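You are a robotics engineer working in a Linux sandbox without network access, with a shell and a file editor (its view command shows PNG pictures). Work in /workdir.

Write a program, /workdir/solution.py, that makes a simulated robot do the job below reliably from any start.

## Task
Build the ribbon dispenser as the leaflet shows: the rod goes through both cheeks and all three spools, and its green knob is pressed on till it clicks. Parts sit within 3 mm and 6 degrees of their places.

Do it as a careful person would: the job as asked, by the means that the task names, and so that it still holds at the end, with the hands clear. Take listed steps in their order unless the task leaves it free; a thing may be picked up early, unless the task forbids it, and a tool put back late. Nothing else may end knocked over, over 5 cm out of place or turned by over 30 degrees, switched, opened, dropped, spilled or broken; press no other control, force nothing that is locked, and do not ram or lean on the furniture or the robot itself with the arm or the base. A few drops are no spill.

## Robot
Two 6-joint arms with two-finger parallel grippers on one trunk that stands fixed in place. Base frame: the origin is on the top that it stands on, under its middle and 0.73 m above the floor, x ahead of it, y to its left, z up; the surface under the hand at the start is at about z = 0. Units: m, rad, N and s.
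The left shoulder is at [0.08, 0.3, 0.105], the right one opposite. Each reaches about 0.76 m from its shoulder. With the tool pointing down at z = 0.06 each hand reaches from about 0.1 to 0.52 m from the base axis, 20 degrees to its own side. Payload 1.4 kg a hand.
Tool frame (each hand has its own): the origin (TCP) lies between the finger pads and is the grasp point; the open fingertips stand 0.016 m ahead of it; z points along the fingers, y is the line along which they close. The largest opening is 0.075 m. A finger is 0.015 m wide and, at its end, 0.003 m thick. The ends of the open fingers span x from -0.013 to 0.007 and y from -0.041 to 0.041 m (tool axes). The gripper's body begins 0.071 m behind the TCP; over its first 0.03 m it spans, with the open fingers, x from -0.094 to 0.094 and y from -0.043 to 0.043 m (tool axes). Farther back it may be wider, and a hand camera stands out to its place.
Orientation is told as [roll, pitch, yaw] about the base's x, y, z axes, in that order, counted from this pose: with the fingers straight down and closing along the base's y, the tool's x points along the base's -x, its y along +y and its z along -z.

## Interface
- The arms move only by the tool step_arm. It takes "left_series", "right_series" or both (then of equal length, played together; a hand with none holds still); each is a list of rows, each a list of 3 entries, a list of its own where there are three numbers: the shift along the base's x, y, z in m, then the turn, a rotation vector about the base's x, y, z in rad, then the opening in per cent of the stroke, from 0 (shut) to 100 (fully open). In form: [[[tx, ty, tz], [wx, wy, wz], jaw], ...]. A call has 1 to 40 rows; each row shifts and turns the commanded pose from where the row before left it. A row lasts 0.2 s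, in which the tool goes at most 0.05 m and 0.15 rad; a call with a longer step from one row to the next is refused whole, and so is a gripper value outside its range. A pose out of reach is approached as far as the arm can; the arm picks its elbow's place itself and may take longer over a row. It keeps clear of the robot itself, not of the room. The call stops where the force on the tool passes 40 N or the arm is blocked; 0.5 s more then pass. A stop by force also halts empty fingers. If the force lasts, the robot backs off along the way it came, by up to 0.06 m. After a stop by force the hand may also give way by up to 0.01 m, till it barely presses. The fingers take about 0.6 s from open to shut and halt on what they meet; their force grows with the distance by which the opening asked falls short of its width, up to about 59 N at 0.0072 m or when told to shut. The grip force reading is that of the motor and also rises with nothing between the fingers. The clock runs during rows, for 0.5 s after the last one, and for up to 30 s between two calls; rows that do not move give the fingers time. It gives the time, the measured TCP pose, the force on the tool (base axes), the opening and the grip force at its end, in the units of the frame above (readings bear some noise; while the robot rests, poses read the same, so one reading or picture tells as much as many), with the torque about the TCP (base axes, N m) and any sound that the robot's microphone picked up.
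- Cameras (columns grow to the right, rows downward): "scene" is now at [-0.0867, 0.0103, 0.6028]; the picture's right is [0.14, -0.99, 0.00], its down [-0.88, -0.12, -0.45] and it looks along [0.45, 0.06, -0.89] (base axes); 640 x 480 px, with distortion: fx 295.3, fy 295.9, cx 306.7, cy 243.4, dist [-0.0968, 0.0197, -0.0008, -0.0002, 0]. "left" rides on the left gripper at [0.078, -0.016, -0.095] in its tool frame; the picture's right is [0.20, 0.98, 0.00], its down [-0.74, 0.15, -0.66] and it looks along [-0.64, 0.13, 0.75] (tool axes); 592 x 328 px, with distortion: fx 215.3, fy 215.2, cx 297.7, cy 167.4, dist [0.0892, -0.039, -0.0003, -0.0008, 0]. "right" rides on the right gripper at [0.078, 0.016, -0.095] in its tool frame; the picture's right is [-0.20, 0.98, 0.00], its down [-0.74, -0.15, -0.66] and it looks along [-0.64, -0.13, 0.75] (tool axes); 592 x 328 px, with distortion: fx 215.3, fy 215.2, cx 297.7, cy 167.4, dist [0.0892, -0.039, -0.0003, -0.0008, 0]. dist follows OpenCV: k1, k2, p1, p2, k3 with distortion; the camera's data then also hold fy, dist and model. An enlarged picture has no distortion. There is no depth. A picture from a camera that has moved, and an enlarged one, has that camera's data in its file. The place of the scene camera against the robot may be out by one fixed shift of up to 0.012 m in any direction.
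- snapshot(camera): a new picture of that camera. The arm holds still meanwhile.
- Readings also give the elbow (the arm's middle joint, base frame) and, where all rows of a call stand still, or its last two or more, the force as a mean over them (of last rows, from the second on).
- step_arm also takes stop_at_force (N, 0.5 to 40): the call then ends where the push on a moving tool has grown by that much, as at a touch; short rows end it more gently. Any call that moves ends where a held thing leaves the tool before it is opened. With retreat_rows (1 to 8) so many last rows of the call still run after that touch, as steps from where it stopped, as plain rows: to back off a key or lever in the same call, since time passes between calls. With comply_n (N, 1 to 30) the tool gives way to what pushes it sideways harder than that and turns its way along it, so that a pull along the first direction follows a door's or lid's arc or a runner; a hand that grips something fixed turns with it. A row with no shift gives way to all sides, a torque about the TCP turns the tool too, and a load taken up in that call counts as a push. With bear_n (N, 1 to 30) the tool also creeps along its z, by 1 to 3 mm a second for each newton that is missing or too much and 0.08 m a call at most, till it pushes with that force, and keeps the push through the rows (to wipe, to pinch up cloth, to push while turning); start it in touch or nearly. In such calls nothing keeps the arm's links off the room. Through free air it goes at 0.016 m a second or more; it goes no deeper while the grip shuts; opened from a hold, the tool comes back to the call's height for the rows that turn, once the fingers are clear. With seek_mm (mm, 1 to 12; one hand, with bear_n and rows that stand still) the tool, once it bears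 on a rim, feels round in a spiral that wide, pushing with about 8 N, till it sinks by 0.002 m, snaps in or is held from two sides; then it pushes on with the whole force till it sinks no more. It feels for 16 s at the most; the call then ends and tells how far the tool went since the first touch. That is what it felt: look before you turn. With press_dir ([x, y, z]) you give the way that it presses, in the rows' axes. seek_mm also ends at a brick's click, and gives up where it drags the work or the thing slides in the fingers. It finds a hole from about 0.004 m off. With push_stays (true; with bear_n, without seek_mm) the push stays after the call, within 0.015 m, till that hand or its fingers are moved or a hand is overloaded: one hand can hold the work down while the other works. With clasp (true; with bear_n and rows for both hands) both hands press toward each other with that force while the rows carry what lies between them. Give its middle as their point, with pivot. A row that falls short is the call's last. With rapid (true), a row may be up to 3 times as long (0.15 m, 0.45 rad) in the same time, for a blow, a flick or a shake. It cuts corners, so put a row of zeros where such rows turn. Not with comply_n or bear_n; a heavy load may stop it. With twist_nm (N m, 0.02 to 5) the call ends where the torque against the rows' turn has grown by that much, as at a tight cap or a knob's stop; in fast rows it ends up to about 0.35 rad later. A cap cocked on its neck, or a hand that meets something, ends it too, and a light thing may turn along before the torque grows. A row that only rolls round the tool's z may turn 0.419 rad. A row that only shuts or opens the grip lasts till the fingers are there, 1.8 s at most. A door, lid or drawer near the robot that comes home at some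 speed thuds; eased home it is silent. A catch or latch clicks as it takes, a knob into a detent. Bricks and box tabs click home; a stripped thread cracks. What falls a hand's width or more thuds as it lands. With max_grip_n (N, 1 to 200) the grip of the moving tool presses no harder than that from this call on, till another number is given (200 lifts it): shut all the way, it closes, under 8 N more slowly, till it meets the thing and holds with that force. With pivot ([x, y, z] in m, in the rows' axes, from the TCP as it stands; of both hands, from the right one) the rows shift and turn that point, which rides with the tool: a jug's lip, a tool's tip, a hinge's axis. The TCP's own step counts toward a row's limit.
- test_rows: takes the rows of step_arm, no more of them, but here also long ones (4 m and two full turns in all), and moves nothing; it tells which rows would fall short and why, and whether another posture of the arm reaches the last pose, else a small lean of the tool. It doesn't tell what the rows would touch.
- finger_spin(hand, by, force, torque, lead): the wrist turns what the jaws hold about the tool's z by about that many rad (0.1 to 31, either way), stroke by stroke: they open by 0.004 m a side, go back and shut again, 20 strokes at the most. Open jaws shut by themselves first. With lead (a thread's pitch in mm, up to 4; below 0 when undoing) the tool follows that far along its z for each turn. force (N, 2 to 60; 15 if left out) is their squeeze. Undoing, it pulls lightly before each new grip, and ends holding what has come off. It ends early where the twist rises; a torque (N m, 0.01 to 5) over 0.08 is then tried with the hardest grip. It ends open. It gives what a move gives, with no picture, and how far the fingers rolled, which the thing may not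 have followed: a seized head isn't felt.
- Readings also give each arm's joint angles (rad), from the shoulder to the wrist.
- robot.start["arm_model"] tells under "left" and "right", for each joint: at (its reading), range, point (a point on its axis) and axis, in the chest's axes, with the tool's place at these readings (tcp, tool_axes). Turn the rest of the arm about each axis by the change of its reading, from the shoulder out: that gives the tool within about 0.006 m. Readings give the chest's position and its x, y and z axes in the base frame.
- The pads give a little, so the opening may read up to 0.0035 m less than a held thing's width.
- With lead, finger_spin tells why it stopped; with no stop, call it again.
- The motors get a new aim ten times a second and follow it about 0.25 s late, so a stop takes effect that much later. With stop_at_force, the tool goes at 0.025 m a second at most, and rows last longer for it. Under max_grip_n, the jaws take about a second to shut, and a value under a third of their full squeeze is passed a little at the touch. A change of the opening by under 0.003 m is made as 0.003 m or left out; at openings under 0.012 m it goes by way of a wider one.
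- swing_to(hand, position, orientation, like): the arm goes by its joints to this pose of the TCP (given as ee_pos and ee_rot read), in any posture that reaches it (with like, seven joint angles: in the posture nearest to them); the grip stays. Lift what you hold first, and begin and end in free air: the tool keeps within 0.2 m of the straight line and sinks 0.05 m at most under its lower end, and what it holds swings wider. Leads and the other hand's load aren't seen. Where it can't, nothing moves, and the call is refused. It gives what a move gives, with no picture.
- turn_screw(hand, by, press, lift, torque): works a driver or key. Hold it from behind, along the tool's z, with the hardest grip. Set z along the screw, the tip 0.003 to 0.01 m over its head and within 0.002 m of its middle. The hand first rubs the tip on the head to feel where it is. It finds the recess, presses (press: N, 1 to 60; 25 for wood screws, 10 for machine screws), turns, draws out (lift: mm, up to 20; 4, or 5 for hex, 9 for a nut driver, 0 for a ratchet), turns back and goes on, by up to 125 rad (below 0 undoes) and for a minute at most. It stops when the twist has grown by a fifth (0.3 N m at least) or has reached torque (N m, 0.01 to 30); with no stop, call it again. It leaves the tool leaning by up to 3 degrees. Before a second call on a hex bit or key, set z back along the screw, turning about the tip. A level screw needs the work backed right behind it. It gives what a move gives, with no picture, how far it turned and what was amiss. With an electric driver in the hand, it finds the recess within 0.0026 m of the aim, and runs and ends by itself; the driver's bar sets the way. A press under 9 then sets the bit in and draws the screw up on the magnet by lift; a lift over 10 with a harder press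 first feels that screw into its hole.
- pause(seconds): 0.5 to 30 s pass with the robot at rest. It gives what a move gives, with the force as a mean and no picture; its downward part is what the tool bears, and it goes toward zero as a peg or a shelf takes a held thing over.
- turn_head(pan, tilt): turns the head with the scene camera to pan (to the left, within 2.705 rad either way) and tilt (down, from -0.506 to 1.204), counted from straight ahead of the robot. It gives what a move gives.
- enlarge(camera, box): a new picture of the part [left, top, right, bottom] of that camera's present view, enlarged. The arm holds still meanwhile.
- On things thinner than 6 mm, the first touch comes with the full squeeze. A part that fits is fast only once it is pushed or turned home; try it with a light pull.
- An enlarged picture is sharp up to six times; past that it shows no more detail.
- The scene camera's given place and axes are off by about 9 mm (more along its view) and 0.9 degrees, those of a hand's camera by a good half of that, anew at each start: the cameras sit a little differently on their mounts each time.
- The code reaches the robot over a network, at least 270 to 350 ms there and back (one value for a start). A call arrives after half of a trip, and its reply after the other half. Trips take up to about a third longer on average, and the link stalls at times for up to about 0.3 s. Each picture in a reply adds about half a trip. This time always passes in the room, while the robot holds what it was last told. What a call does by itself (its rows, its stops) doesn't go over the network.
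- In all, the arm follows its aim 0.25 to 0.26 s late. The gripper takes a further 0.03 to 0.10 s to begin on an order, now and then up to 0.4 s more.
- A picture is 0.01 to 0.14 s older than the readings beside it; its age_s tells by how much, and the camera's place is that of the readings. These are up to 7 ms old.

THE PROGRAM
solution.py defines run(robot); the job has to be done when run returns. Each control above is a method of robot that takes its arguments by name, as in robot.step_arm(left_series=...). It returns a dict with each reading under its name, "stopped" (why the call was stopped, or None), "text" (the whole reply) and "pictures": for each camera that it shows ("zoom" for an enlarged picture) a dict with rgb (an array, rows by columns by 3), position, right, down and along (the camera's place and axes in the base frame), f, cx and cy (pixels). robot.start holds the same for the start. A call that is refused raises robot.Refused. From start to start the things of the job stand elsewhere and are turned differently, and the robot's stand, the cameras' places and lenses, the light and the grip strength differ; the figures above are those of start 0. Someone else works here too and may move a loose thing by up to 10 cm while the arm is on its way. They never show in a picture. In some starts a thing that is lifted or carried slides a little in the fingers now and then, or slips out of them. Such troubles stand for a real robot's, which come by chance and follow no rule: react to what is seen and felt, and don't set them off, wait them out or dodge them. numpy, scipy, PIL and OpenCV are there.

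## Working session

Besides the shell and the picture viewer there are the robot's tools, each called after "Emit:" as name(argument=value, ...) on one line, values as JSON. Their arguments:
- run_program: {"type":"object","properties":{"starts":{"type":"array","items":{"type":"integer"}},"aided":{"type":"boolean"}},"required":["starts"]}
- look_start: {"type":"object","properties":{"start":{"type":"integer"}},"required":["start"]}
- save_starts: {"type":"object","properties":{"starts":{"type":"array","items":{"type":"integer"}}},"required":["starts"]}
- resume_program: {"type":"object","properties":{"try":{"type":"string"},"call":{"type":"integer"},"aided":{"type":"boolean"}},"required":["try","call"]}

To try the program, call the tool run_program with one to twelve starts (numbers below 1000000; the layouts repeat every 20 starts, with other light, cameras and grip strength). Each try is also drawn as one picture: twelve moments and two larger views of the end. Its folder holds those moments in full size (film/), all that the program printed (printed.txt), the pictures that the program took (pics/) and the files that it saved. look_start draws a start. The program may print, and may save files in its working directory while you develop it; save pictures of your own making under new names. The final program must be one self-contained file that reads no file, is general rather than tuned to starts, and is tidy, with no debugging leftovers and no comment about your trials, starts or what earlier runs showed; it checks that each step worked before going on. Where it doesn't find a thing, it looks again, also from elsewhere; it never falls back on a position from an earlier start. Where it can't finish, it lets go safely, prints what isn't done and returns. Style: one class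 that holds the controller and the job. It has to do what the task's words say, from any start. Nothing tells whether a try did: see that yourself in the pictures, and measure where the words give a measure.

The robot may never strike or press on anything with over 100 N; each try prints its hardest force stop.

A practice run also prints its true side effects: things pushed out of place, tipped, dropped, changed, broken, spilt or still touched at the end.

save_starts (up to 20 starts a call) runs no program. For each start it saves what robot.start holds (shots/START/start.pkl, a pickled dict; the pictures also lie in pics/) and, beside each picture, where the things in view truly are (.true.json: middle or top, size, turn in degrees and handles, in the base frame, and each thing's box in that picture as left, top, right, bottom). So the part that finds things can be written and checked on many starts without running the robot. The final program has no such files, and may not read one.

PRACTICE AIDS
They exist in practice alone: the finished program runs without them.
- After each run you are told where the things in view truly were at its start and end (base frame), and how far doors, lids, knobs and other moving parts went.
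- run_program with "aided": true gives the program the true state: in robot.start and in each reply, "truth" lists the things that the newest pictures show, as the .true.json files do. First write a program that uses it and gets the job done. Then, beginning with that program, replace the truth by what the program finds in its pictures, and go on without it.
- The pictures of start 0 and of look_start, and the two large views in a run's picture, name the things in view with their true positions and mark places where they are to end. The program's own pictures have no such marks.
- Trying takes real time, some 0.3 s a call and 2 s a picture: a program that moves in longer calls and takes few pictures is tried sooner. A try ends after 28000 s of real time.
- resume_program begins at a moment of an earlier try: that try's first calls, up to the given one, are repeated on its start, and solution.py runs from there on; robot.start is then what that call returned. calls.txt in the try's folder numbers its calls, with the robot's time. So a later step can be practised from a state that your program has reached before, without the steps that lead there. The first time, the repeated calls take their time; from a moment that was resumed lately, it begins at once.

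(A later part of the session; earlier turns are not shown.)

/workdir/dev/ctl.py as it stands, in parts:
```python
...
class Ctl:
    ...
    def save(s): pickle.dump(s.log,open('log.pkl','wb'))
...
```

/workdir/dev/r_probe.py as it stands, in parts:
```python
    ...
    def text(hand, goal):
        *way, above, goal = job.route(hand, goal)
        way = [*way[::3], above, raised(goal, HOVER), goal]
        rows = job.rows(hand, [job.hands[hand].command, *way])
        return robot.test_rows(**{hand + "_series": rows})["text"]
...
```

Emit:
run_program(starts=[282,283,284,285,286,287,288,289,290,291])

```text
start 282: the program ran to its end; ended at 638 s after 376 calls; force stops 0; side effects: none; picture: runs/056_start282/film.png
truly, at the start (base frame, m): dispenser base middle [0.239, 0.089, 0.018], turned 20.0 degrees; red ribbon spool middle [0.387, 0.17, 0.036], turned 92.0 degrees; yellow ribbon spool middle [0.383, 0.286, 0.036], turned 92.0 degrees; blue ribbon spool middle [0.385, 0.23, 0.036], turned 92.0 degrees; dispenser cheek middle [0.242, 0.229, 0.037], turned 22.0 degrees; dispenser cheek middle [0.29, 0.249, 0.037], turned 22.0 degrees; dispenser rod middle [0.338, -0.146, 0.023], turned -94.0 degrees; end knob middle [0.299, -0.067, 0.022], turned 89.0 degrees; spool rest middle [0.385, 0.226, 0.009], turned -88.0 degrees; letter l type block middle [0.331, 0.414, 0.012], turned -77.0 degrees; slotted rack middle [0.266, 0.239, 0.008], turned -68.0 degrees; rod rest middle [0.314, -0.14, 0.012], turned -98.0 degrees; letter a type block middle [0.309, 0.483, 0.012], turned -73.0 degrees; dispenser leaflet middle [0.556, 0.045, 0.133], turned -86.0 degrees; letter u type block middle [0.357, 0.584, 0.012], turned -159.0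 degrees; letter h type block middle [0.36, 0.674, 0.012], turned -95.0 degrees
truly, at the end (base frame, m): dispenser base middle [0.214, 0.019, 0.018], turned -89.0 degrees; red ribbon spool middle [0.214, 0.054, 0.048], turned -106.0 degrees; yellow ribbon spool middle [0.214, 0.014, 0.048], turned -104.0 degrees; blue ribbon spool middle [0.215, -0.021, 0.048], turned 1.0 degrees; dispenser cheek middle [0.215, -0.047, 0.04], turned 91.0 degrees; dispenser cheek middle [0.214, 0.085, 0.04], turned 91.0 degrees; dispenser rod middle [0.215, 0.014, 0.048], turned 1.0 degrees; end knob middle [0.214, 0.102, 0.048], turned 180.0 degrees; lock wedge middle [0.241, 0.412, 0.011], turned -79.0 degrees; letter t type block middle [0.229, 0.481, 0.012], turned -98.0 degrees; letter l type block middle [0.331, 0.414, 0.012], turned -77.0 degrees; letter a type block middle [0.309, 0.483, 0.012], turned -73.0 degrees; slotted rack middle [0.266, 0.239, 0.008], turned -68.0 degrees; letter u type block middle [0.357, 0.584, 0.012], turned -159.0 degrees; spool rest middle [0.385, 0.227, 0.009], turned -88.0 degrees; rod rest middle [0.315, -0.14, 0.012], turned -98.0 degrees
The dispenser is built.

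start 283: the program ran to its end; ended at 660 s after 378 calls; force stops 0; side effects: none; picture: runs/056_start283/film.png
truly, at the start (base frame, m): dispenser base middle [0.186, 0.002, 0.018], turned 51.0 degrees; red ribbon spool middle [0.328, 0.166, 0.036], turned 83.0 degrees; yellow ribbon spool middle [0.342, 0.281, 0.036], turned 83.0 degrees; blue ribbon spool middle [0.335, 0.225, 0.036], turned 83.0 degrees; dispenser cheek middle [0.157, 0.181, 0.037], turned 4.0 degrees; dispenser cheek middle [0.209, 0.185, 0.037], turned 4.0 degrees; dispenser rod middle [0.383, -0.165, 0.023], turned -76.0 degrees; end knob middle [0.322, -0.102, 0.022], turned 107.0 degrees; spool rest middle [0.335, 0.221, 0.009], turned -97.0 degrees; rod rest middle [0.358, -0.167, 0.012], turned -79.0 degrees; letter l type block middle [0.263, 0.394, 0.012], turned -75.0 degrees; letter a type block middle [0.239, 0.463, 0.012], turned -71.0 degrees; slotted rack middle [0.183, 0.183, 0.008], turned -86.0 degrees; dispenser leaflet middle [0.524, 0.041, 0.133], turned -85.0 degrees; letter t type block middle [0.159, 0.458, 0.012], turned -96.0 degrees; letter u type block middle [0.283, 0.566, 0.012], turned -157.0 degrees
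truly, at the end (base frame, m): dispenser base middle [0.223, 0.017, 0.018], turned -89.0 degrees; red ribbon spool middle [0.222, 0.051, 0.048], turned -108.0 degrees; yellow ribbon spool middle [0.223, 0.011, 0.048], turned -15.0 degrees; blue ribbon spool middle [0.223, -0.023, 0.048], turned 1.0 degrees; dispenser cheek middle [0.224, -0.049, 0.04], turned 90.0 degrees; dispenser cheek middle [0.222, 0.083, 0.04], turned 91.0 degrees; dispenser rod middle [0.223, 0.012, 0.048], turned -179.0 degrees; end knob middle [0.222, 0.1, 0.048], turned -179.0 degrees; lock wedge middle [0.173, 0.389, 0.011], turned -77.0 degrees; letter l type block middle [0.263, 0.394, 0.012], turned -75.0 degrees; letter a type block middle [0.239, 0.463, 0.012], turned -71.0 degrees; letter t type block middle [0.159, 0.458, 0.012], turned -96.0 degrees; letter u type block middle [0.283, 0.566, 0.012], turned -157.0 degrees; spool rest middle [0.335, 0.221, 0.009], turned -97.0 degrees; slotted rack middle [0.183, 0.183, 0.008], turned -86.0 degrees; rod rest middle [0.359, -0.167, 0.012], turned -79.0 degrees
The dispenser is built.

start 284: the program ran to its end; ended at 771 s after 486 calls; force stops 0; side effects: none; picture: runs/056_start284/film.png
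truly, at the start (base frame, m): dispenser base middle [0.257, -0.007, 0.018], turned 53.0 degrees; red ribbon spool middle [0.4, 0.036, 0.036], turned 96.0 degrees; yellow ribbon spool middle [0.388, 0.151, 0.036], turned 96.0 degrees; blue ribbon spool middle [0.394, 0.095, 0.036], turned 96.0 degrees; dispenser cheek middle [0.222, 0.176, 0.037], turned 6.0 degrees; dispenser cheek middle [0.273, 0.181, 0.037], turned 6.0 degrees; dispenser rod middle [0.344, -0.237, 0.023], turned -66.0 degrees; end knob middle [0.273, -0.185, 0.022], turned 117.0 degrees; letter l type block middle [0.338, 0.296, 0.012], turned -74.0 degrees; letter a type block middle [0.313, 0.364, 0.012], turned -70.0 degrees; rod rest middle [0.319, -0.242, 0.012], turned -70.0 degrees; lock wedge middle [0.248, 0.289, 0.011], turned -76.0 degrees; letter t type block middle [0.233, 0.358, 0.012], turned -95.0 degrees; letter u type block middle [0.355, 0.467, 0.012], turned -156.0 degrees; slotted rack middle [0.248, 0.179, 0.008], turned -84.0 degrees; spool rest middle [0.394, 0.091, 0.009], turned -84.0 degrees
truly, at the end (base frame, m): dispenser base middle [0.221, 0.018, 0.018], turned -90.0 degrees; red ribbon spool middle [0.221, 0.053, 0.048], turned -180.0 degrees; yellow ribbon spool middle [0.221, 0.013, 0.048], turned -35.0 degrees; blue ribbon spool middle [0.221, -0.022, 0.048], turned -21.0 degrees; dispenser cheek middle [0.221, -0.048, 0.04], turned 90.0 degrees; dispenser cheek middle [0.22, 0.084, 0.04], turned 90.0 degrees; dispenser rod middle [0.221, 0.012, 0.048], turned -180.0 degrees; end knob middle [0.22, 0.1, 0.048], turned -180.0 degrees; letter t type block middle [0.233, 0.358, 0.012], turned -95.0 degrees; letter a type block middle [0.313, 0.364, 0.012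], turned -70.0 degrees; lock wedge middle [0.248, 0.289, 0.011], turned -76.0 degrees; letter u type block middle [0.355, 0.467, 0.012], turned -156.0 degrees; letter l type block middle [0.338, 0.296, 0.012], turned -74.0 degrees; letter h type block middle [0.353, 0.557, 0.012], turned -92.0 degrees; rod rest middle [0.32, -0.242, 0.012], turned -69.0 degrees; slotted rack middle [0.248, 0.179, 0.008], turned -84.0 degrees
The dispenser is built.

start 285: the program ran to its end; ended at 810 s after 489 calls; force stops 0; side effects: none; picture: runs/056_start285/film.png
truly, at the start (base frame, m): dispenser base middle [0.238, -0.103, 0.018], turned 35.0 degrees; red ribbon spool middle [0.425, 0.031, 0.036], turned 102.0 degrees; yellow ribbon spool middle [0.401, 0.145, 0.036], turned 102.0 degrees; blue ribbon spool middle [0.412, 0.09, 0.036], turned 102.0 degrees; dispenser cheek middle [0.158, 0.177, 0.037], turned -19.0 degrees; dispenser cheek middle [0.207, 0.161, 0.037], turned -19.0 degrees; dispenser rod middle [0.333, -0.335, 0.023], turned -76.0 degrees; end knob middle [0.271, -0.272, 0.022], turned 107.0 degrees; letter l type block middle [0.365, 0.283, 0.012], turned -77.0 degrees; letter a type block middle [0.343, 0.353, 0.012], turned -73.0 degrees; rod rest middle [0.308, -0.337, 0.012], turned -79.0 degrees; lock wedge middle [0.275, 0.281, 0.011], turned -79.0 degrees; letter t type block middle [0.264, 0.351, 0.012], turned -98.0 degrees; letter u type block middle [0.391, 0.454, 0.012], turned -159.0 degrees; spool rest middle [0.413, 0.086, 0.009], turned -78.0 degrees; letter h type block middle [0.395, 0.544, 0.012], turned -95.0 degrees
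truly, at the end (base frame, m): dispenser base middle [0.218, 0.007, 0.018], turned -90.0 degrees; red ribbon spool middle [0.218, 0.042, 0.048], turned 180.0 degrees; yellow ribbon spool middle [0.218, 0.001, 0.048], turned 180.0 degrees; blue ribbon spool middle [0.218, -0.032, 0.048], turned 0.0 degrees; dispenser cheek middle [0.219, 0.073, 0.04], turned 90.0 degrees; dispenser cheek middle [0.219, -0.059, 0.04], turned 90.0 degrees; dispenser rod middle [0.219, 0.002, 0.048], turned -180.0 degrees; end knob middle [0.219, 0.09, 0.048], turned 0.0 degrees; letter t type block middle [0.264, 0.351, 0.012], turned -98.0 degrees; rod rest middle [0.31, -0.337, 0.012], turned -79.0 degrees; lock wedge middle [0.275, 0.281, 0.011], turned -79.0 degrees; letter a type block middle [0.343, 0.353, 0.012], turned -73.0 degrees; letter u type block middle [0.391, 0.454, 0.012], turned -159.0 degrees; letter l type block middle [0.365, 0.283, 0.012], turned -77.0 degrees; letter h type block middle [0.395, 0.544, 0.012], turned -95.0 degrees; slotted rack middle [0.181, 0.169, 0.008], turned -109.0 degrees
Setback: the left hand did not get to its place.
Setback: the left hand did not get to its place.
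While putting back: the left hand did not get to its place.
While putting back: the left hand did not get to its place.
The dispenser is built.

start 286: the program ran to its end; ended at 826 s after 485 calls; force stops 0; side effects: none; picture: runs/056_start286/film.png
truly, at the start (base frame, m): dispenser base middle [0.266, 0.013, 0.018], turned 106.0 degrees; red ribbon spool middle [0.411, 0.036, 0.036], turned 93.0 degrees; yellow ribbon spool middle [0.405, 0.151, 0.036], turned 93.0 degrees; blue ribbon spool middle [0.408, 0.096, 0.036], turned 93.0 degrees; dispenser cheek middle [0.211, 0.186, 0.037], turned 4.0 degrees; dispenser cheek middle [0.263, 0.19, 0.037], turned 4.0 degrees; dispenser rod middle [0.426, -0.195, 0.023], turned -52.0 degrees; end knob middle [0.345, -0.163, 0.022], turned 131.0 degrees; letter l type block middle [0.337, 0.364, 0.012], turned -73.0 degrees; rod rest middle [0.404, -0.207, 0.012], turned -56.0 degrees; lock wedge middle [0.248, 0.357, 0.011], turned -75.0 degrees; letter a type block middle [0.312, 0.432, 0.012], turned -69.0 degrees; slotted rack middle [0.237, 0.188, 0.008], turned -86.0 degrees; spool rest middle [0.408, 0.092, 0.009], turned -87.0 degrees; letter u type block middle [0.353, 0.536, 0.012], turned -155.0 degrees; dispenser leaflet middle [0.601, -0.056, 0.133], turned -87.0 degrees
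truly, at the end (base frame, m): dispenser base middle [0.222, 0.026, 0.018], turned -90.0 degrees; red ribbon spool middle [0.222, 0.059, 0.048], turned 180.0 degrees; yellow ribbon spool middle [0.222, 0.02, 0.048], turned 180.0 degrees; blue ribbon spool middle [0.222, -0.014, 0.048], turned 0.0 degrees; dispenser cheek middle [0.222, -0.04, 0.04], turned 89.0 degrees; dispenser cheek middle [0.222, 0.092, 0.04], turned 90.0 degrees; dispenser rod middle [0.222, 0.021, 0.048], turned 0.0 degrees; end knob middle [0.222, 0.109, 0.048], turned 180.0 degrees; letter t type block middle [0.232, 0.426, 0.012], turned -94.0 degrees; lock wedge middle [0.248, 0.357, 0.011], turned -75.0 degrees; letter a type block middle [0.312, 0.432, 0.012], turned -69.0 degrees; letter l type block middle [0.337, 0.364, 0.012], turned -73.0 degrees; letter u type block middle [0.353, 0.536, 0.012], turned -155.0 degrees; slotted rack middle [0.237, 0.188, 0.008], turned -86.0 degrees; letter h type block middle [0.35, 0.626, 0.012], turned -91.0 degrees; rod rest middle [0.405, -0.207, 0.012], turned -55.0 degrees
The dispenser is built.

start 287: the program ran to its end; ended at 736 s after 451 calls; force stops 0; side effects: none; picture: runs/056_start287/film.png
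truly, at the start (base frame, m): dispenser base middle [0.212, -0.048, 0.018], turned -112.0 degrees; red ribbon spool middle [0.334, -0.041, 0.036], turned 81.0 degrees; yellow ribbon spool middle [0.351, 0.074, 0.036], turned 81.0 degrees; blue ribbon spool middle [0.343, 0.018, 0.036], turned 81.0 degrees; dispenser cheek middle [0.122, 0.134, 0.037], turned -15.0 degrees; dispenser cheek middle [0.172, 0.12, 0.037], turned -15.0 degrees; dispenser rod middle [0.23, -0.34, 0.023], turned -105.0 degrees; end knob middle [0.207, -0.255, 0.022], turned 78.0 degrees; letter a type block middle [0.299, 0.311, 0.012], turned -79.0 degrees; letter l type block middle [0.312, 0.24, 0.012], turned -83.0 degrees; rod rest middle [0.207, -0.329, 0.012], turned -109.0 degrees; letter u type block middle [0.358, 0.406, 0.012], turned -165.0 degrees; letter t type block middle [0.219, 0.319, 0.012], turned -104.0 degrees; lock wedge middle [0.223, 0.248, 0.011], turned -85.0 degrees; letter h type block middle [0.372, 0.495, 0.012], turned -101.0 degrees; type leaflet middle [0.586, 0.495, 0.133], turned -95.0 degrees
truly, at the end (base frame, m): dispenser base middle [0.243, 0.018, 0.018], turned -95.0 degrees; red ribbon spool middle [0.246, 0.052, 0.048], turned 175.0 degrees; yellow ribbon spool middle [0.242, 0.012, 0.048], turned 175.0 degrees; blue ribbon spool middle [0.239, -0.022, 0.048], turned 175.0 degrees; dispenser cheek middle [0.249, 0.084, 0.04], turned 85.0 degrees; dispenser cheek middle [0.237, -0.048, 0.04], turned -95.0 degrees; dispenser rod middle [0.243, 0.013, 0.048], turned 175.0 degrees; end knob middle [0.251, 0.101, 0.048], turned 173.0 degrees; letter t type block middle [0.219, 0.319, 0.012], turned -104.0 degrees; rod rest middle [0.207,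 -0.329, 0.012], turned -109.0 degrees; letter a type block middle [0.299, 0.311, 0.012], turned -79.0 degrees; letter u type block middle [0.358, 0.406, 0.012], turned -165.0 degrees; lock wedge middle [0.223, 0.248, 0.011], turned -85.0 degrees; letter h type block middle [0.372, 0.495, 0.012], turned -101.0 degrees; letter l type block middle [0.312, 0.24, 0.012], turned -83.0 degrees; slotted rack middle [0.148, 0.127, 0.008], turned -106.0 degrees
Setback: the base has left the hand.
Setback: the red has left the hand.
The dispenser is built.

start 288: the program ran to its end; ended at 613 s after 380 calls; force stops 0; side effects: none; picture: runs/056_start288/film.png
truly, at the start (base frame, m): dispenser base middle [0.192, -0.125, 0.018], turned -30.0 degrees; red ribbon spool middle [0.342, 0.111, 0.036], turned 98.0 degrees; yellow ribbon spool middle [0.325, 0.226, 0.036], turned 98.0 degrees; blue ribbon spool middle [0.333, 0.17, 0.036], turned 98.0 degrees; dispenser cheek middle [0.121, 0.074, 0.037], turned 23.0 degrees; dispenser cheek middle [0.169, 0.094, 0.037], turned 23.0 degrees; dispenser rod middle [0.4, -0.203, 0.023], turned -74.0 degrees; end knob middle [0.337, -0.143, 0.022], turned 109.0 degrees; letter l type block middle [0.289, 0.281, 0.012], turned -73.0 degrees; rod rest middle [0.375, -0.206, 0.012], turned -78.0 degrees; letter a type block middle [0.262, 0.349, 0.012], turned -69.0 degrees; spool rest middle [0.334, 0.166, 0.009], turned -82.0 degrees; letter u type block middle [0.302, 0.453, 0.012], turned -155.0 degrees; lock wedge middle [0.199, 0.272, 0.011], turned -75.0 degrees; letter t type block middle [0.182, 0.341, 0.012], turned -94.0 degrees; letter h type block middle [0.299, 0.543, 0.012], turned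 -91.0 degrees
truly, at the end (base frame, m): dispenser base middle [0.248, 0.018, 0.018], turned -90.0 degrees; red ribbon spool middle [0.248, 0.052, 0.048], turned -157.0 degrees; yellow ribbon spool middle [0.248, 0.013, 0.048], turned -15.0 degrees; blue ribbon spool middle [0.249, -0.022, 0.048], turned 0.0 degrees; dispenser cheek middle [0.249, -0.048, 0.04], turned -90.0 degrees; dispenser cheek middle [0.248, 0.084, 0.04], turned 90.0 degrees; dispenser rod middle [0.249, 0.013, 0.048], turned -180.0 degrees; end knob middle [0.248, 0.101, 0.048], turned -180.0 degrees; letter t type block middle [0.182, 0.341, 0.012], turned -94.0 degrees; letter a type block middle [0.262, 0.349, 0.012], turned -69.0 degrees; letter u type block middle [0.302, 0.453, 0.012], turned -155.0 degrees; lock wedge middle [0.199, 0.272, 0.011], turned -75.0 degrees; letter l type block middle [0.289, 0.281, 0.012], turned -73.0 degrees; letter h type block middle [0.299, 0.543, 0.012], turned -91.0 degrees; rod rest middle [0.375, -0.206, 0.012], turned -78.0 degrees; spool rest middle [0.334, 0.166, 0.009], turned -82.0 degrees
The dispenser is built.

start 289: the program ran to its end; ended at 728 s after 431 calls; force stops 0; side effects: none; picture: runs/056_start289/film.png
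truly, at the start (base frame, m): dispenser base middle [0.188, -0.015, 0.018], turned 134.0 degrees; red ribbon spool middle [0.399, 0.101, 0.036], turned 90.0 degrees; yellow ribbon spool middle [0.4, 0.217, 0.036], turned 90.0 degrees; blue ribbon spool middle [0.399, 0.161, 0.036], turned 90.0 degrees; dispenser cheek middle [0.19, 0.142, 0.037], turned 17.0 degrees; dispenser cheek middle [0.24, 0.157, 0.037], turned 17.0 degrees; dispenser rod middle [0.434, -0.122, 0.023], turned -69.0 degrees; end knob middle [0.366, -0.066, 0.022], turned 113.0 degrees; letter l type block middle [0.327, 0.357, 0.012], turned -73.0 degrees; spool rest middle [0.399, 0.157, 0.009], turned -90.0 degrees; letter a type block middle [0.301, 0.425, 0.012], turned -69.0 degrees; lock wedge middle [0.237, 0.349, 0.011], turned -75.0 degrees; rod rest middle [0.409, -0.126, 0.012], turned -73.0 degrees; slotted rack middle [0.215, 0.15, 0.008], turned -73.0 degrees; letter u type block middle [0.343, 0.528, 0.012], turned -155.0 degrees; dispenser leaflet middle [0.59, 0.067, 0.133], turned -82.0 degrees
truly, at the end (base frame, m): dispenser base middle [0.229, -0.001, 0.018], turned -90.0 degrees; red ribbon spool middle [0.228, 0.033, 0.048], turned -180.0 degrees; yellow ribbon spool middle [0.229, -0.008, 0.048], turned 0.0 degrees; blue ribbon spool middle [0.229, -0.041, 0.048], turned -2.0 degrees; dispenser cheek middle [0.229, -0.067, 0.04], turned 90.0 degrees; dispenser cheek middle [0.228, 0.065, 0.04], turned 90.0 degrees; dispenser rod middle [0.229, -0.006, 0.048], turned -180.0 degrees; end knob middle [0.228, 0.082, 0.048], turned -180.0 degrees; letter t type block middle [0.221, 0.418, 0.012], turned -94.0 degrees; lock wedge middle [0.237, 0.349, 0.011], turned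 -75.0 degrees; letter a type block middle [0.301, 0.425, 0.012], turned -69.0 degrees; letter l type block middle [0.327, 0.357, 0.012], turned -73.0 degrees; letter u type block middle [0.343, 0.528, 0.012], turned -155.0 degrees; letter h type block middle [0.34, 0.619, 0.012], turned -91.0 degrees; slotted rack middle [0.214, 0.15, 0.008], turned -73.0 degrees; spool rest middle [0.399, 0.157, 0.009], turned -90.0 degrees
Setback: the base is not where it was.
Setback: the red has left the hand.
The dispenser is built.

start 290: the program ran to its end; ended at 666 s after 377 calls; force stops 0; side effects: none; picture: runs/056_start290/film.png
truly, at the start (base frame, m): dispenser base middle [0.185, -0.059, 0.018], turned 41.0 degrees; red ribbon spool middle [0.402, 0.218, 0.036], turned 86.0 degrees; yellow ribbon spool middle [0.411, 0.334, 0.036], turned 86.0 degrees; blue ribbon spool middle [0.407, 0.278, 0.036], turned 86.0 degrees; dispenser cheek middle [0.253, 0.166, 0.037], turned -33.0 degrees; dispenser cheek middle [0.296, 0.137, 0.037], turned -33.0 degrees; dispenser rod middle [0.419, -0.204, 0.023], turned -93.0 degrees; end knob middle [0.379, -0.126, 0.022], turned 90.0 degrees; spool rest middle [0.406, 0.274, 0.009], turned -94.0 degrees; letter l type block middle [0.39, 0.392, 0.012], turned -84.0 degrees; rod rest middle [0.395, -0.198, 0.012], turned -97.0 degrees; lock wedge middle [0.3, 0.401, 0.011], turned -86.0 degrees; letter a type block middle [0.377, 0.464, 0.012], turned -80.0 degrees; slotted rack middle [0.275, 0.151, 0.008], turned -123.0 degrees; letter t type block middle [0.297, 0.472, 0.012], turned -105.0 degrees; letter u type block middle [0.436, 0.559, 0.012], turned -166.0 degrees
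truly, at the end (base frame, m): dispenser base middle [0.212, 0.006, 0.018], turned -90.0 degrees; red ribbon spool middle [0.212, 0.041, 0.048], turned -131.0 degrees; yellow ribbon spool middle [0.212, 0.001, 0.048], turned -169.0 degrees; blue ribbon spool middle [0.212, -0.034, 0.048], turned 0.0 degrees; dispenser cheek middle [0.212, 0.072, 0.04], turned 90.0 degrees; dispenser cheek middle [0.212, -0.06, 0.04], turned 90.0 degrees; dispenser rod middle [0.212, 0.001, 0.048], turned -180.0 degrees; end knob middle [0.212, 0.089, 0.048], turned 180.0 degrees; lock wedge middle [0.3, 0.401, 0.011], turned -86.0 degrees; letter t type block middle [0.297, 0.472, 0.012], turned -105.0 degrees; letter a type block middle [0.377, 0.464, 0.012], turned -80.0 degrees; letter l type block middle [0.39, 0.392, 0.012], turned -84.0 degrees; spool rest middle [0.406, 0.274, 0.009], turned -94.0 degrees; slotted rack middle [0.274, 0.152, 0.008], turned -123.0 degrees; letter u type block middle [0.436, 0.559, 0.012], turned -166.0 degrees; rod rest middle [0.396, -0.199, 0.012], turned -97.0 degrees
The dispenser is built.

start 291: the program ran to its end; ended at 635 s after 379 calls; force stops 0; side effects: none; picture: runs/056_start291/film.png
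truly, at the start (base frame, m): dispenser base middle [0.108, 0.113, 0.018], turned 4.0 degrees; red ribbon spool middle [0.386, 0.244, 0.036], turned 87.0 degrees; yellow ribbon spool middle [0.391, 0.36, 0.036], turned 87.0 degrees; blue ribbon spool middle [0.388, 0.304, 0.036], turned 87.0 degrees; dispenser cheek middle [0.24, 0.297, 0.037], turned -26.0 degrees; dispenser cheek middle [0.287, 0.275, 0.037], turned -26.0 degrees; dispenser rod middle [0.429, -0.054, 0.023], turned -69.0 degrees; end knob middle [0.36, 0.001, 0.022], turned 114.0 degrees; spool rest middle [0.388, 0.3, 0.009], turned -93.0 degrees; slotted rack middle [0.263, 0.286, 0.008], turned -116.0 degrees; letter l type block middle [0.338, 0.435, 0.012], turned -74.0 degrees; letter a type block middle [0.313, 0.503, 0.012], turned -70.0 degrees; dispenser leaflet middle [0.584, 0.121, 0.133], turned -88.0 degrees; rod rest middle [0.404, -0.058, 0.012], turned -72.0 degrees; letter t type block middle [0.233, 0.497, 0.012], turned -95.0 degrees; letter u type block middle [0.356, 0.607, 0.012], turned -156.0 degrees
truly, at the end (base frame, m): dispenser base middle [0.219, 0.017, 0.018], turned -90.0 degrees; red ribbon spool middle [0.219, 0.051, 0.048], turned 180.0 degrees; yellow ribbon spool middle [0.219, 0.011, 0.048], turned -115.0 degrees; blue ribbon spool middle [0.219, -0.023, 0.048], turned 0.0 degrees; dispenser cheek middle [0.22, 0.083, 0.04], turned -90.0 degrees; dispenser cheek middle [0.219, -0.049, 0.04], turned -90.0 degrees; dispenser rod middle [0.22, 0.012, 0.048], turned 180.0 degrees; end knob middle [0.22, 0.1, 0.048], turned 180.0 degrees; lock wedge middle [0.249, 0.428, 0.011], turned -76.0 degrees; letter t type block middle [0.233, 0.497, 0.012],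 turned -95.0 degrees; letter l type block middle [0.338, 0.435, 0.012], turned -74.0 degrees; slotted rack middle [0.263, 0.286, 0.008], turned -115.0 degrees; letter a type block middle [0.313, 0.503, 0.012], turned -70.0 degrees; spool rest middle [0.388, 0.3, 0.009], turned -93.0 degrees; letter u type block middle [0.356, 0.607, 0.012], turned -156.0 degrees; letter h type block middle [0.354, 0.697, 0.012], turned -92.0 degrees
The dispenser is built.
```

```bash
cd /workdir && awk '$2>285 && $2<415' runs/055_start277/calls.txt | tr '\n' ';'; echo; ls runs/055_start277/pics | wc -l; ls runs/055_start277/pics | grep png | head -5; ls runs/055_start277/film
```

```text
151 289.9 s step_arm;152 292.0 s step_arm;153 292.3 s enlarge;154 292.8 s enlarge;155 293.2 s enlarge;156 301.8 s step_arm;157 302.9 s step_arm;158 303.2 s enlarge;159 303.7 s enlarge;160 304.2 s enlarge;161 308.5 s step_arm;162 309.8 s step_arm;163 311.4 s step_arm;164 316.2 s step_arm;165 316.6 s enlarge;166 317.9 s enlarge;167 319.0 s enlarge;168 319.8 s enlarge;169 320.8 s snapshot;170 321.5 s test_rows;171 321.8 s test_rows;172 325.9 s step_arm;173 327.9 s step_arm;174 328.3 s enlarge;175 328.7 s enlarge;176 333.4 s step_arm;177 333.7 s enlarge;178 336.3 s step_arm;179 337.9 s step_arm;180 339.7 s step_arm;181 344.5 s step_arm;182 345.6 s step_arm;183 346.6 s step_arm;184 348.3 s step_arm;185 350.1 s step_arm;186 351.8 s step_arm;187 355.7 s step_arm;188 358.0 s step_arm;189 358.4 s enlarge;190 359.0 s enlarge;191 362.9 s step_arm;192 364.0 s step_arm;193 365.0 s step_arm;194 366.0 s step_arm;195 367.1 s step_arm;196 368.3 s step_arm;197 370.0 s step_arm;198 371.2 s step_arm;199 372.4 s step_arm;200 374.1 s step_arm;201 377.7 s step_arm;202 378.1 s enlarge;203 379.8 s enlarge;204 380.9 s enlarge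;205 381.7 s enlarge;206 382.7 s snapshot;207 383.2 s snapshot;208 383.7 s enlarge;209 385.2 s enlarge;210 386.8 s enlarge;211 393.7 s enlarge;212 401.1 s enlarge;213 407.8 s enlarge;214 414.9 s enlarge;
442
000_left.png
000_right.png
000_scene.png
003_scene.png
004_zoom.png
00_0s.png
01_29s.png
02_83s.png
03_141s.png
04_218s.png
05_321s.png
06_408s.png
07_521s.png
08_640s.png
09_739s.png
10_901s.png
11_1027s.png
```

```bash
cd /workdir && cat > dev/check_end.py <<'E'
import numpy as np
# base x,y,yaw | red | yellow | blue | cheek | cheek | rod | knob   (mm, from the run replies)
D={272:[220,22,-90,220,56,220,16,220,-18,220,-44,220,88,220,16,220,104],
273:[200,22,-90,200,56,200,16,200,-18,200,-44,200,88,200,15,200,103],
274:[223,5,-90,223,39,223,-1,223,-35,224,-61,223,70,223,0,223,88],
275:[221,3,-90,220,37,221,-2,221,-36,221,-62,220,69,221,-2,220,86],
276:[223,17,-91,223,51,223,11,222,-23,222,-49,224,83,223,11,224,99],
277:[226,29,-92,227,63,225,24,224,-11,224,-37,228,95,226,23,229,110],
278:[219,25,-90,219,60,219,19,219,-15,219,-41,219,91,219,20,219,108],
279:[221,23,-90,221,57,221,18,221,-16,221,-43,221,89,221,18,221,106],
280:[221,22,-90,220,56,221,17,221,-18,221,-44,220,89,221,17,221,105],
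281:[223,17,-90,223,51,223,11,223,-24,223,-49,223,83,223,12,223,100],
282:[214,19,-89,214,54,214,14,215,-21,215,-47,214,85,215,14,214,102],
283:[223,17,-89,222,51,223,11,223,-23,224,-49,222,83,223,12,222,100],
284:[221,18,-90,221,53,221,13,221,-22,221,-48,220,84,221,12,220,100],
285:[218,7,-90,218,42,218,1,218,-32,219,-59,219,73,219,2,219,90],
286:[222,26,-90,222,59,222,20,222,-14,222,-40,222,92,222,21,222,109],
287:[243,18,-95,246,52,242,12,239,-22,237,-48,249,84,243,13,251,101],
288:[248,18,-90,248,52,248,13,249,-22,249,-48,248,84,249,13,248,101],
289:[229,-1,-90,228,33,229,-8,229,-41,229,-67,228,65,229,-6,228,82],
290:[212,6,-90,212,41,212,1,212,-34,212,-60,212,72,212,1,212,89],
291:[219,17,-90,219,51,219,11,219,-23,219,-49,220,83,220,12,220,100]}
goal=np.array([-34,6,40,66,-66,5.5,-82.5])
for s,v in D.items():
    a=np.radians(v[2]);u=np.array([np.cos(a),np.sin(a)])
    p=np.array(v[3:]).reshape(-1,2)
    e=np.linalg.norm(p-v[:2]-goal[:,None]*u,axis=1)
    print(s,'worst %.1f mm'%e.max(),'knob-rod %.1f'%np.linalg.norm(p[6]-p[5]))
E
python3 dev/check_end.py
python3 - <<'E'
import glob
from PIL import Image, ImageDraw
ds=sorted(glob.glob('/workdir/runs/05[56]_start*'))
W,H=320,240
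m=Image.new('RGB',(W*5,H*4))
for i,d in enumerate(ds):
    z=sorted(glob.glob(d+'/pics/*_zoom.png'))[-1]
    im=Image.open(z).convert('RGB'); im.thumbnail((W,H))
    ImageDraw.Draw(im).text((4,4),d[-3:],fill='white')
    m.paste(im,(i%5*W,i//5*H))
m.save('/workdir/dev/ends_055_056.png')
E
cmp solution.py runs/056_start291/solution.py && cmp solution.py runs/055_start272/solution.py && echo identical; grep -n -i 'click' solution.py
```

```text
272 worst 0.5 mm knob-rod 88.0
273 worst 1.5 mm knob-rod 88.0
274 worst 1.0 mm knob-rod 88.0
275 worst 1.1 mm knob-rod 88.0
276 worst 0.7 mm knob-rod 88.0
277 worst 1.5 mm knob-rod 87.1
278 worst 1.0 mm knob-rod 88.0
279 worst 1.0 mm knob-rod 88.0
280 worst 1.4 mm knob-rod 88.0
281 worst 1.0 mm knob-rod 88.0
282 worst 1.5 mm knob-rod 88.0
283 worst 0.7 mm knob-rod 88.0
284 worst 1.1 mm knob-rod 88.0
285 worst 1.1 mm knob-rod 88.0
286 worst 1.0 mm knob-rod 88.0
287 worst 1.1 mm knob-rod 88.4
288 worst 1.1 mm knob-rod 88.0
289 worst 1.1 mm knob-rod 88.0
290 worst 1.0 mm knob-rod 88.0
291 worst 1.1 mm knob-rod 88.0
identical
1090:        self.overview, self.clutter, self.rack_drawn, self.clicked = None, None, False, False
2000:        """Presses the hands toward each other, harder and harder till the knob clicks, and keeps them in line."""
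2004:        force, rise, self.clicked = 0.0, 2.0, False
2013:            self.clicked |= any(sound in str(self.reading.get("heard")) for sound in ("snap", "click"))
2014:            if self.clicked or force >= 30 or not pressed:
2028:        if not self.clicked:
2029:            raise RuntimeError("the knob does not click")
2038:                or abs(self.in_base(name)[0, 3] - PLACES[name]) > 7 * MM or name == "knob" and not self.clicked]
```

View /workdir/dev/ends_055_056.png

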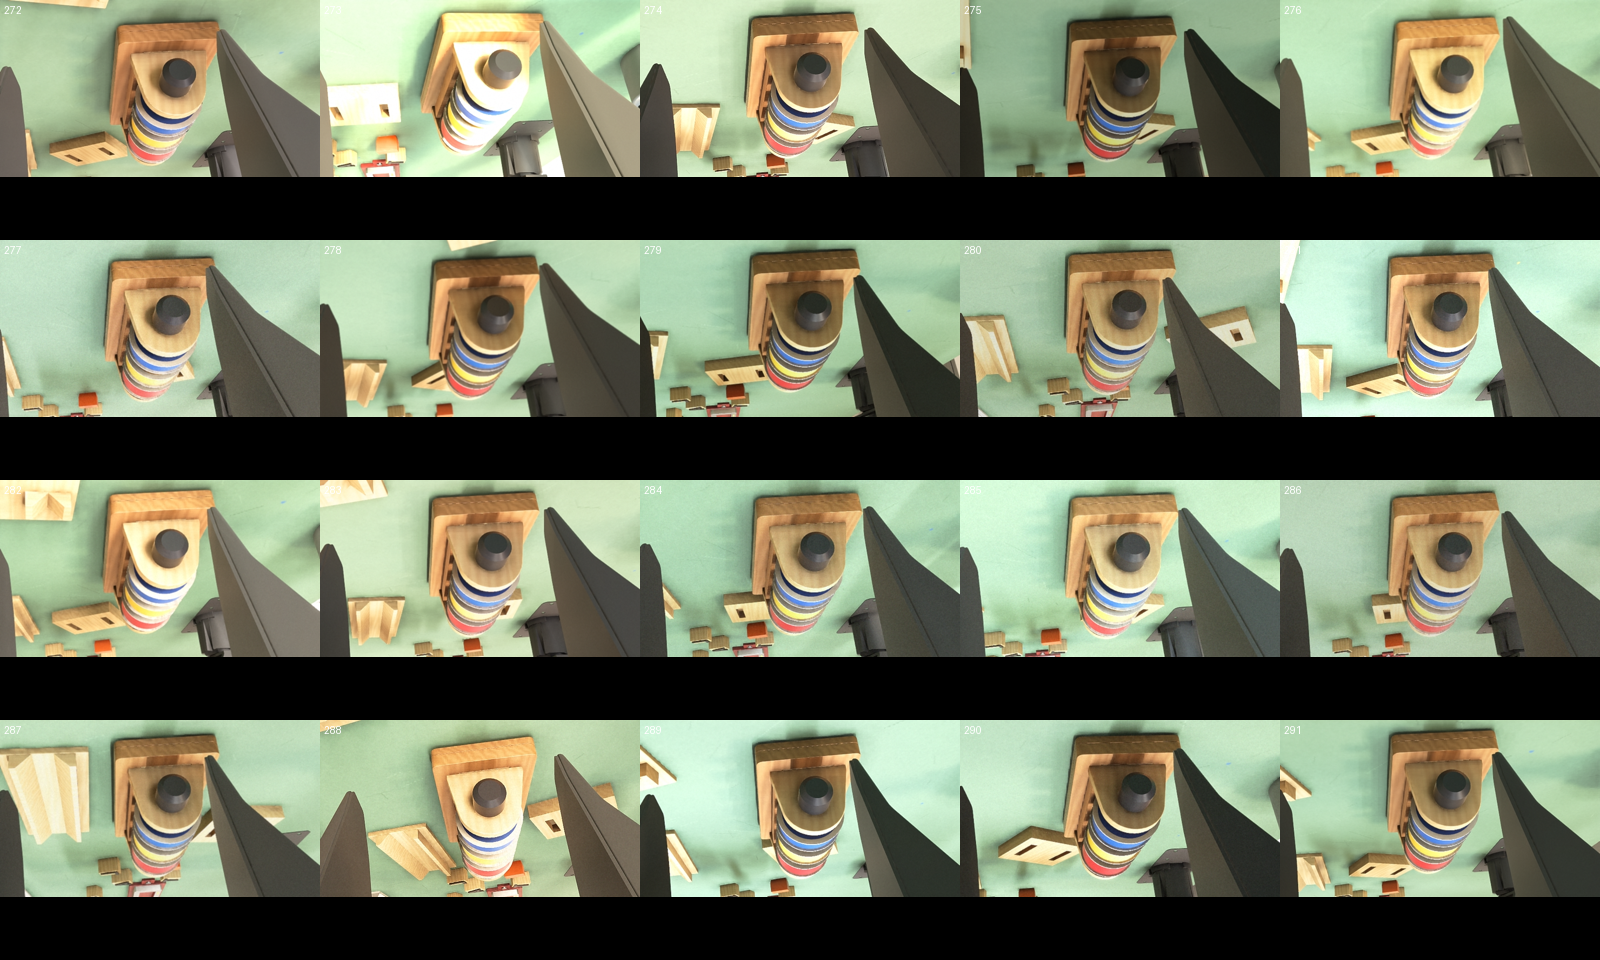

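View /workdir/runs/056_start285/film.png

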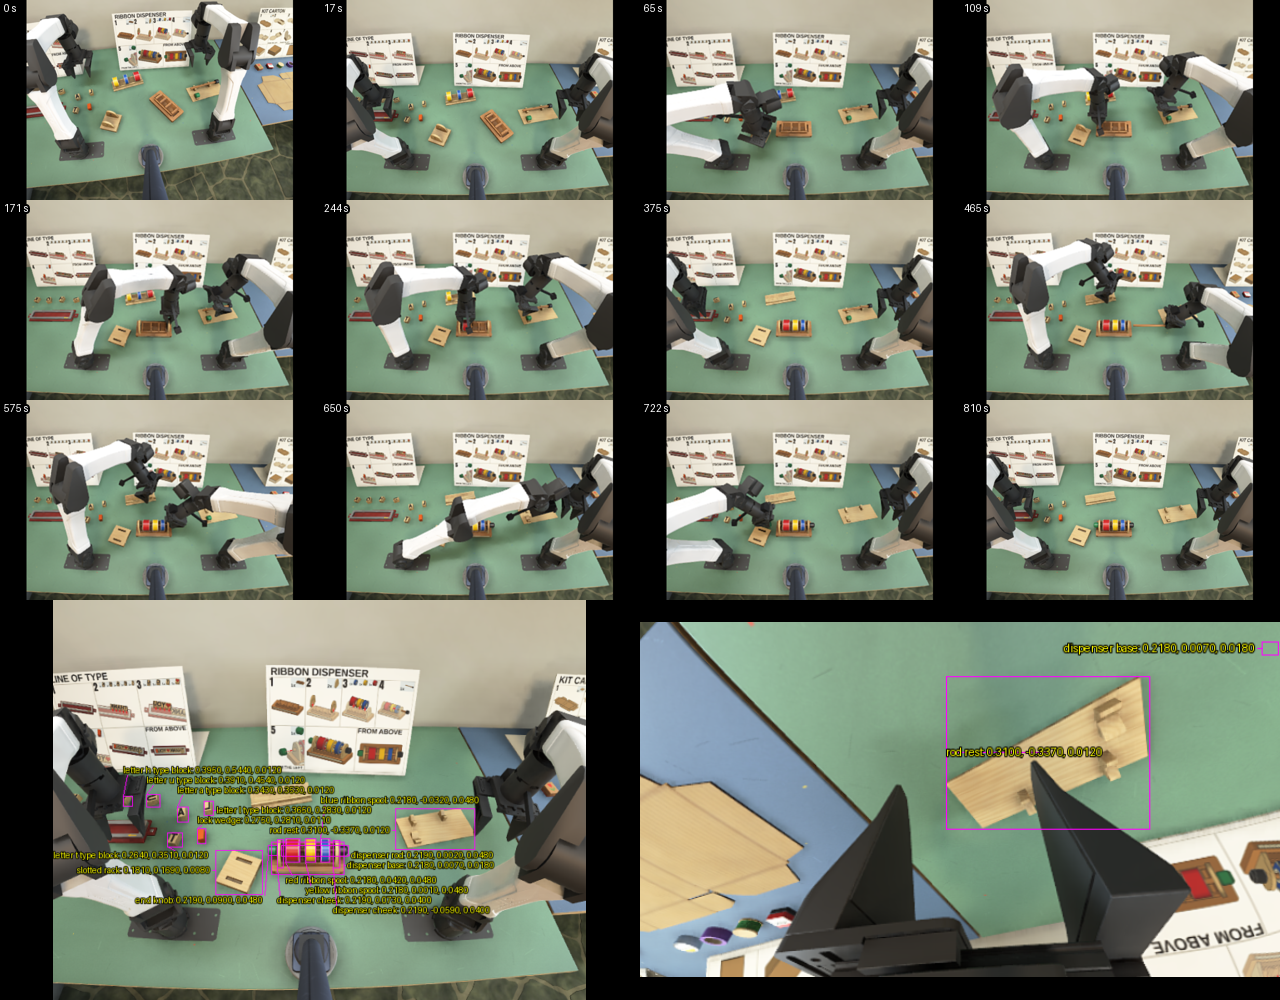

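```bash
cd /workdir && sed -n 1925,2145p solution.py
```

```text
                continue
            for aside in PECKS:
                if self.rod_tip()[0] > before + 2:
                    self.slide_rod(before, aside)
                sag = hand.sag.copy()
                if self.slide_rod(behind, aside):
                    break
                hand.sag = sag
                self.go("right", [self.rod_at(before + 8, aside)], 0.003)
            else:
                raise RuntimeError("the rod does not go through")
        self.slide_rod(-81)

    def rod_entered(self):
        tip = self.rod_tip()
        return -95 < tip[0] < 72 and np.linalg.norm(tip[1:]) < 8 and self.in_base("rod")[0, 0] > 0.97

    def hold_rod(self):
        """Takes the rod by its head as it lies in the holes."""
        pose = where(self.things["rod"])
        carry = self.best_carry("rod", self.takes("rod", pose, ["right"], True), pose)
        if not carry:
            raise RuntimeError("the rod's head is out of reach")
        self.pick("rod", carry)
        self.hands["right"].roll = turn_between(self.in_base("rod")[:3, 0], X) @ self.in_base("rod")[:3, :3]

    def thread_rod(self):
        base, rod, entered = self.things["base"], self.things["rod"], self.rod_entered()
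        if entered:
            self.hold_rod()
        else:
            self.hands["right"].roll = self.fetch("rod", frame((0.088 + ROD, 0, AXIS)), ["right"])[1][:3, :3]
            self.go("right", self.route("right", self.rod_at(100), 0.09))
        self.hands["left"].opening = STROKE
        beyond = frame(np.minimum(base.local[:3, 3] + [0.12, 0.02, 0.12], 0.38), tool_axes(-115, 35))
        self.go("left", self.route("left", beyond), 0.04)
        for tip in [self.rod_tip()[0]] if entered else (92, 83, 75):
            self.slide_rod(tip, cameras=CAMERAS)
        rod.slack = ROD_GUIDED
        self.push_rod()
        attach(rod, base, where(base) @ frame((self.in_base("rod")[0, 3], 0, ROD_HEIGHT)), IN_HOLES)
        self.release("right")

    def knob_at(self, depth, aside=(0, 0)):
        """The left tool's pose that holds the knob this deep on the rod's tip, and this far from the axis (mm)."""
        spot = np.array([self.rod_tip()[0] + depth - 11, *aside]) * MM + (AXIS + MM / 2) * Z
        return self.tool_for("left", where(self.things["base"]) @ frame(spot, self.hands["left"].roll))

    def knob_depth(self):
        return apply(self.in_base("knob"), 11 * MM * X)[0] / MM - self.rod_tip()[0]

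    def keep_rod_home(self):
        """Brings the rod's head up against its cheek, so that the tip stands out as far as it can."""
        base, short = self.things["base"], self.in_base("rod")[0, 3] - PLACES["rod"] + MM
        self.settle("right", frame(-short * where(base)[:3, 0]) @ self.hands["right"].local, 0.01)
        attach(self.things["rod"], base, where(base) @ frame((PLACES["rod"], 0, ROD_HEIGHT)), IN_HOLES)

    def slip_knob_on(self):
        """Tries the knob's mouth on the rod's tip and round it till it slips on."""
        hand, base, rod, knob = self.hands["left"], *(self.things[name] for name in ("base", "rod", "knob"))
        for aside in PECKS:
            self.settle("left", self.knob_at(-13, aside))
            self.look(["scene", "left"], base, rod, knob)
            if self.in_base("rod")[0, 3] > PLACES["rod"] + MM:
                self.keep_rod_home()
            self.slide("left", self.knob_at, self.knob_depth(), -4, aside)
            self.look(["scene", "left"], base, rod, knob)
            sag = hand.sag.copy()
            self.slide("left", self.knob_at, self.knob_depth(), 6, aside)
            if self.knob_depth() > 3:
                return
            hand.sag = sag
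        raise RuntimeError("the knob does not find the rod's tip")

    def squeeze(self):
        """Presses the hands toward each other, harder and harder till the knob clicks, and keeps them in line."""
        along = where(self.things["base"])[:3, 0]
        goals = {name: hand.local for name, hand in self.hands.items()}
        sags = {name: hand.sag.copy() for name, hand in self.hands.items()}
        force, rise, self.clicked = 0.0, 2.0, False
        while force > 0 or rise > 0:
            force = max(force + rise, 0)
            for name, hand in self.hands.items():
                stray = twist_to(goals[name], hand.local)
                ahead = np.r_[along * (stray[:3] @ along), 0, 0, 0]
                goals[name] = nudge(goals[name], ahead * (name == "left"))
                hand.sag, hand.push = hand.sag + 0.4 * (stray - ahead), along * force * hand.side
            pressed = self.move({name: [goal] for name, goal in goals.items()}, 0.005)
            self.clicked |= any(sound in str(self.reading.get("heard")) for sound in ("snap", "click"))
            if self.clicked or force >= 30 or not pressed:
                force, rise = force * pressed, -4.0
        for name, hand in self.hands.items():
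            hand.sag, hand.push = sags[name], np.zeros(3)

    def press_knob(self):
        base, rod, knob = (self.things[name] for name in ("base", "rod", "knob"))
        _, seat = self.fetch("knob", frame((PLACES["knob"] - 0.025, 0, AXIS)), ["left"])
        self.hands["left"].roll = seat[:3, :3]
        self.go("left", self.route("left", self.knob_at(-30)))
        self.hold_rod()
        self.keep_rod_home()
        self.slip_knob_on()
        self.squeeze()
        if not self.clicked:
            raise RuntimeError("the knob does not click")
        for part in (rod, knob):
            attach(part, base, where(base) @ frame((PLACES[part.name] + MM, 0, ROD_HEIGHT)), IN_HOLES)
        self.release(*HANDS)

    def missing(self):
        """The parts that are still to be fitted, in their order."""
        return [name for name in PLACES
                if name not in self.things or self.things[name].parent is not self.things["base"]
                or abs(self.in_base(name)[0, 3] - PLACES[name]) > 7 * MM or name == "knob" and not self.clicked]

    def add_part(self, name):
        self.draw_rack_out()
        self.place_base()
        if name == "rod":
            self.thread_rod()
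        elif name == "knob":
            self.press_knob()
        else:
            hand, seat = self.fetch(name, frame((PLACES[name], 0, AXIS)), HANDS)
            self.insert(hand, self.things["base"], seat, CAMERAS)

    def misfits(self):
        """Measures the dispenser from above and from both ends; gives the parts that are off their places."""
        parts = [self.things[name] for name in PLACES]
        for hand in HANDS:
            self.watch(hand)
        for part in parts:
            part.slack = slack(1.5, (2 * (part.name in CHEEKS), 2, 2))
        self.look(CAMERAS, self.things["base"])
        self.park(*HANDS)
        places = {name: self.in_base(name) for name in PLACES}
        return [name for name, place in places.items()
                if share_seen(self.things[name]) < 0.35 or abs(place[0, 0]) < np.cos(6 * DEG)
                or np.linalg.norm(place[:3, 3] - (PLACES[name], 0, AXIS)) > 3 * MM]

    # ------------------------------------------------------------ setbacks

    def put_back(self, hand, by_sight):
        """Returns the hand's load to where it was taken, by sight or by touch alone; a rod that is well in stays in."""
        load, (holder, place), base = self.hands[hand].load, self.hands[hand].source, self.things["base"]
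        if load.name == "rod":
            for tip in (42, 63, 85):
                if by_sight and holder is not base and self.rod_entered() and 15 < self.rod_tip()[0] < tip:
                    self.slide_rod(tip, cameras=("scene", hand))
            if self.rod_entered():
                attach(load, base, where(load), IN_HOLES)
                return self.release(hand)
        if load.name == "knob" and np.linalg.norm(self.in_base("knob")[:3, 3] - (PLACES["knob"], 0, AXIS)) < 0.025:
            self.go(hand, [frame(-0.025 * where(base)[:3, 0]) @ self.hands[hand].local], 0.002)
        if not by_sight:
            self.set_down(hand, None, where(holder) @ place)
        elif holder is not None and (load.name in CHEEKS or holder is base):
            self.insert(hand, holder, place, ("scene", hand))
        else:
            self.set_down(hand, holder, place)

    def lower_load(self, hand):
        """Lowers the hand's load straight down, till it or the hand meets what is below."""
        gripper, load = self.hands[hand], self.hands[hand].load
        points = np.vstack([apply(where(load), load.shape.edges[:, :3]), apply(gripper.local, self.bulk(hand, STROKE))])
        below = self.apart_from(load.name)
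        depth = next(depth for depth in np.arange(0, 1, 2 * MM) if clearance(points - depth * Z, below) < 0)
        self.move({hand: [raised(gripper.local, -depth)]}, 0.005)

    def let_go(self):
        """Frees both hands after a setback, the empty one first; what has got away from them is marked as lost."""
        for name in sorted(reversed(HANDS), key=self.holds):
            hand = self.hands[name]
            hand.sag, hand.push, hand.sighted = np.zeros(6), np.zeros(3), frame()
            for by_sight in (True, False):
                try:
                    if self.holds(name) and hand.load.name in PLACES:
                        self.go(name, [hand.local], 0.004)
                        self.put_back(name, by_sight)
                except (*SETBACKS, self.robot.Refused) as setback:
                    print(f"While putting back: {setback}.")
            if self.holds(name):
                self.lower_load(name)
            if hand.load is not None and hand.load.name in PLACES:
                self.lose(hand.load)
            elif hand.load is not None:
                attach(hand.load, None, level(where(hand.load)), ON_TABLE)
            self.release(name)
            self.park(name)
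            hand.errors = np.zeros(9)
        self.follow_readings()

    def work(self):
        """Takes stock and adds the next part, till none is missing; after a setback it first frees the hands."""
        setbacks = []
        for _ in range(MOST_STEPS):
            try:
                if self.overview is None:
                    self.calibrate_head((0.0, 0.12, -0.12)[len(setbacks) % 3])
                    for hand in HANDS:
                        self.calibrate_hand(hand)
                    self.survey()
                else:
                    self.take_stock()
                if not self.missing():
                    misfits = self.misfits()
                    print(f"Not seen to sit right: {', '.join(misfits)}." if misfits else "The dispenser is built.")
                    return
                self.add_part(self.missing()[0])
            except (*SETBACKS, self.robot.Refused) as setback:
                print(f"Setback: {setback}.")
                self.let_go()
                setbacks.append(str(setback))
                if len(setbacks) == MOST_SETBACKS or setbacks[-MOST_REPEATS:] == setbacks[-1:] * MOST_REPEATS:
                    break
        self.park(*HANDS)
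        print(f"Not done: {', '.join(self.missing()) or 'the last check'}.")


def run(robot):
    DispenserBuilder(robot).work()
```

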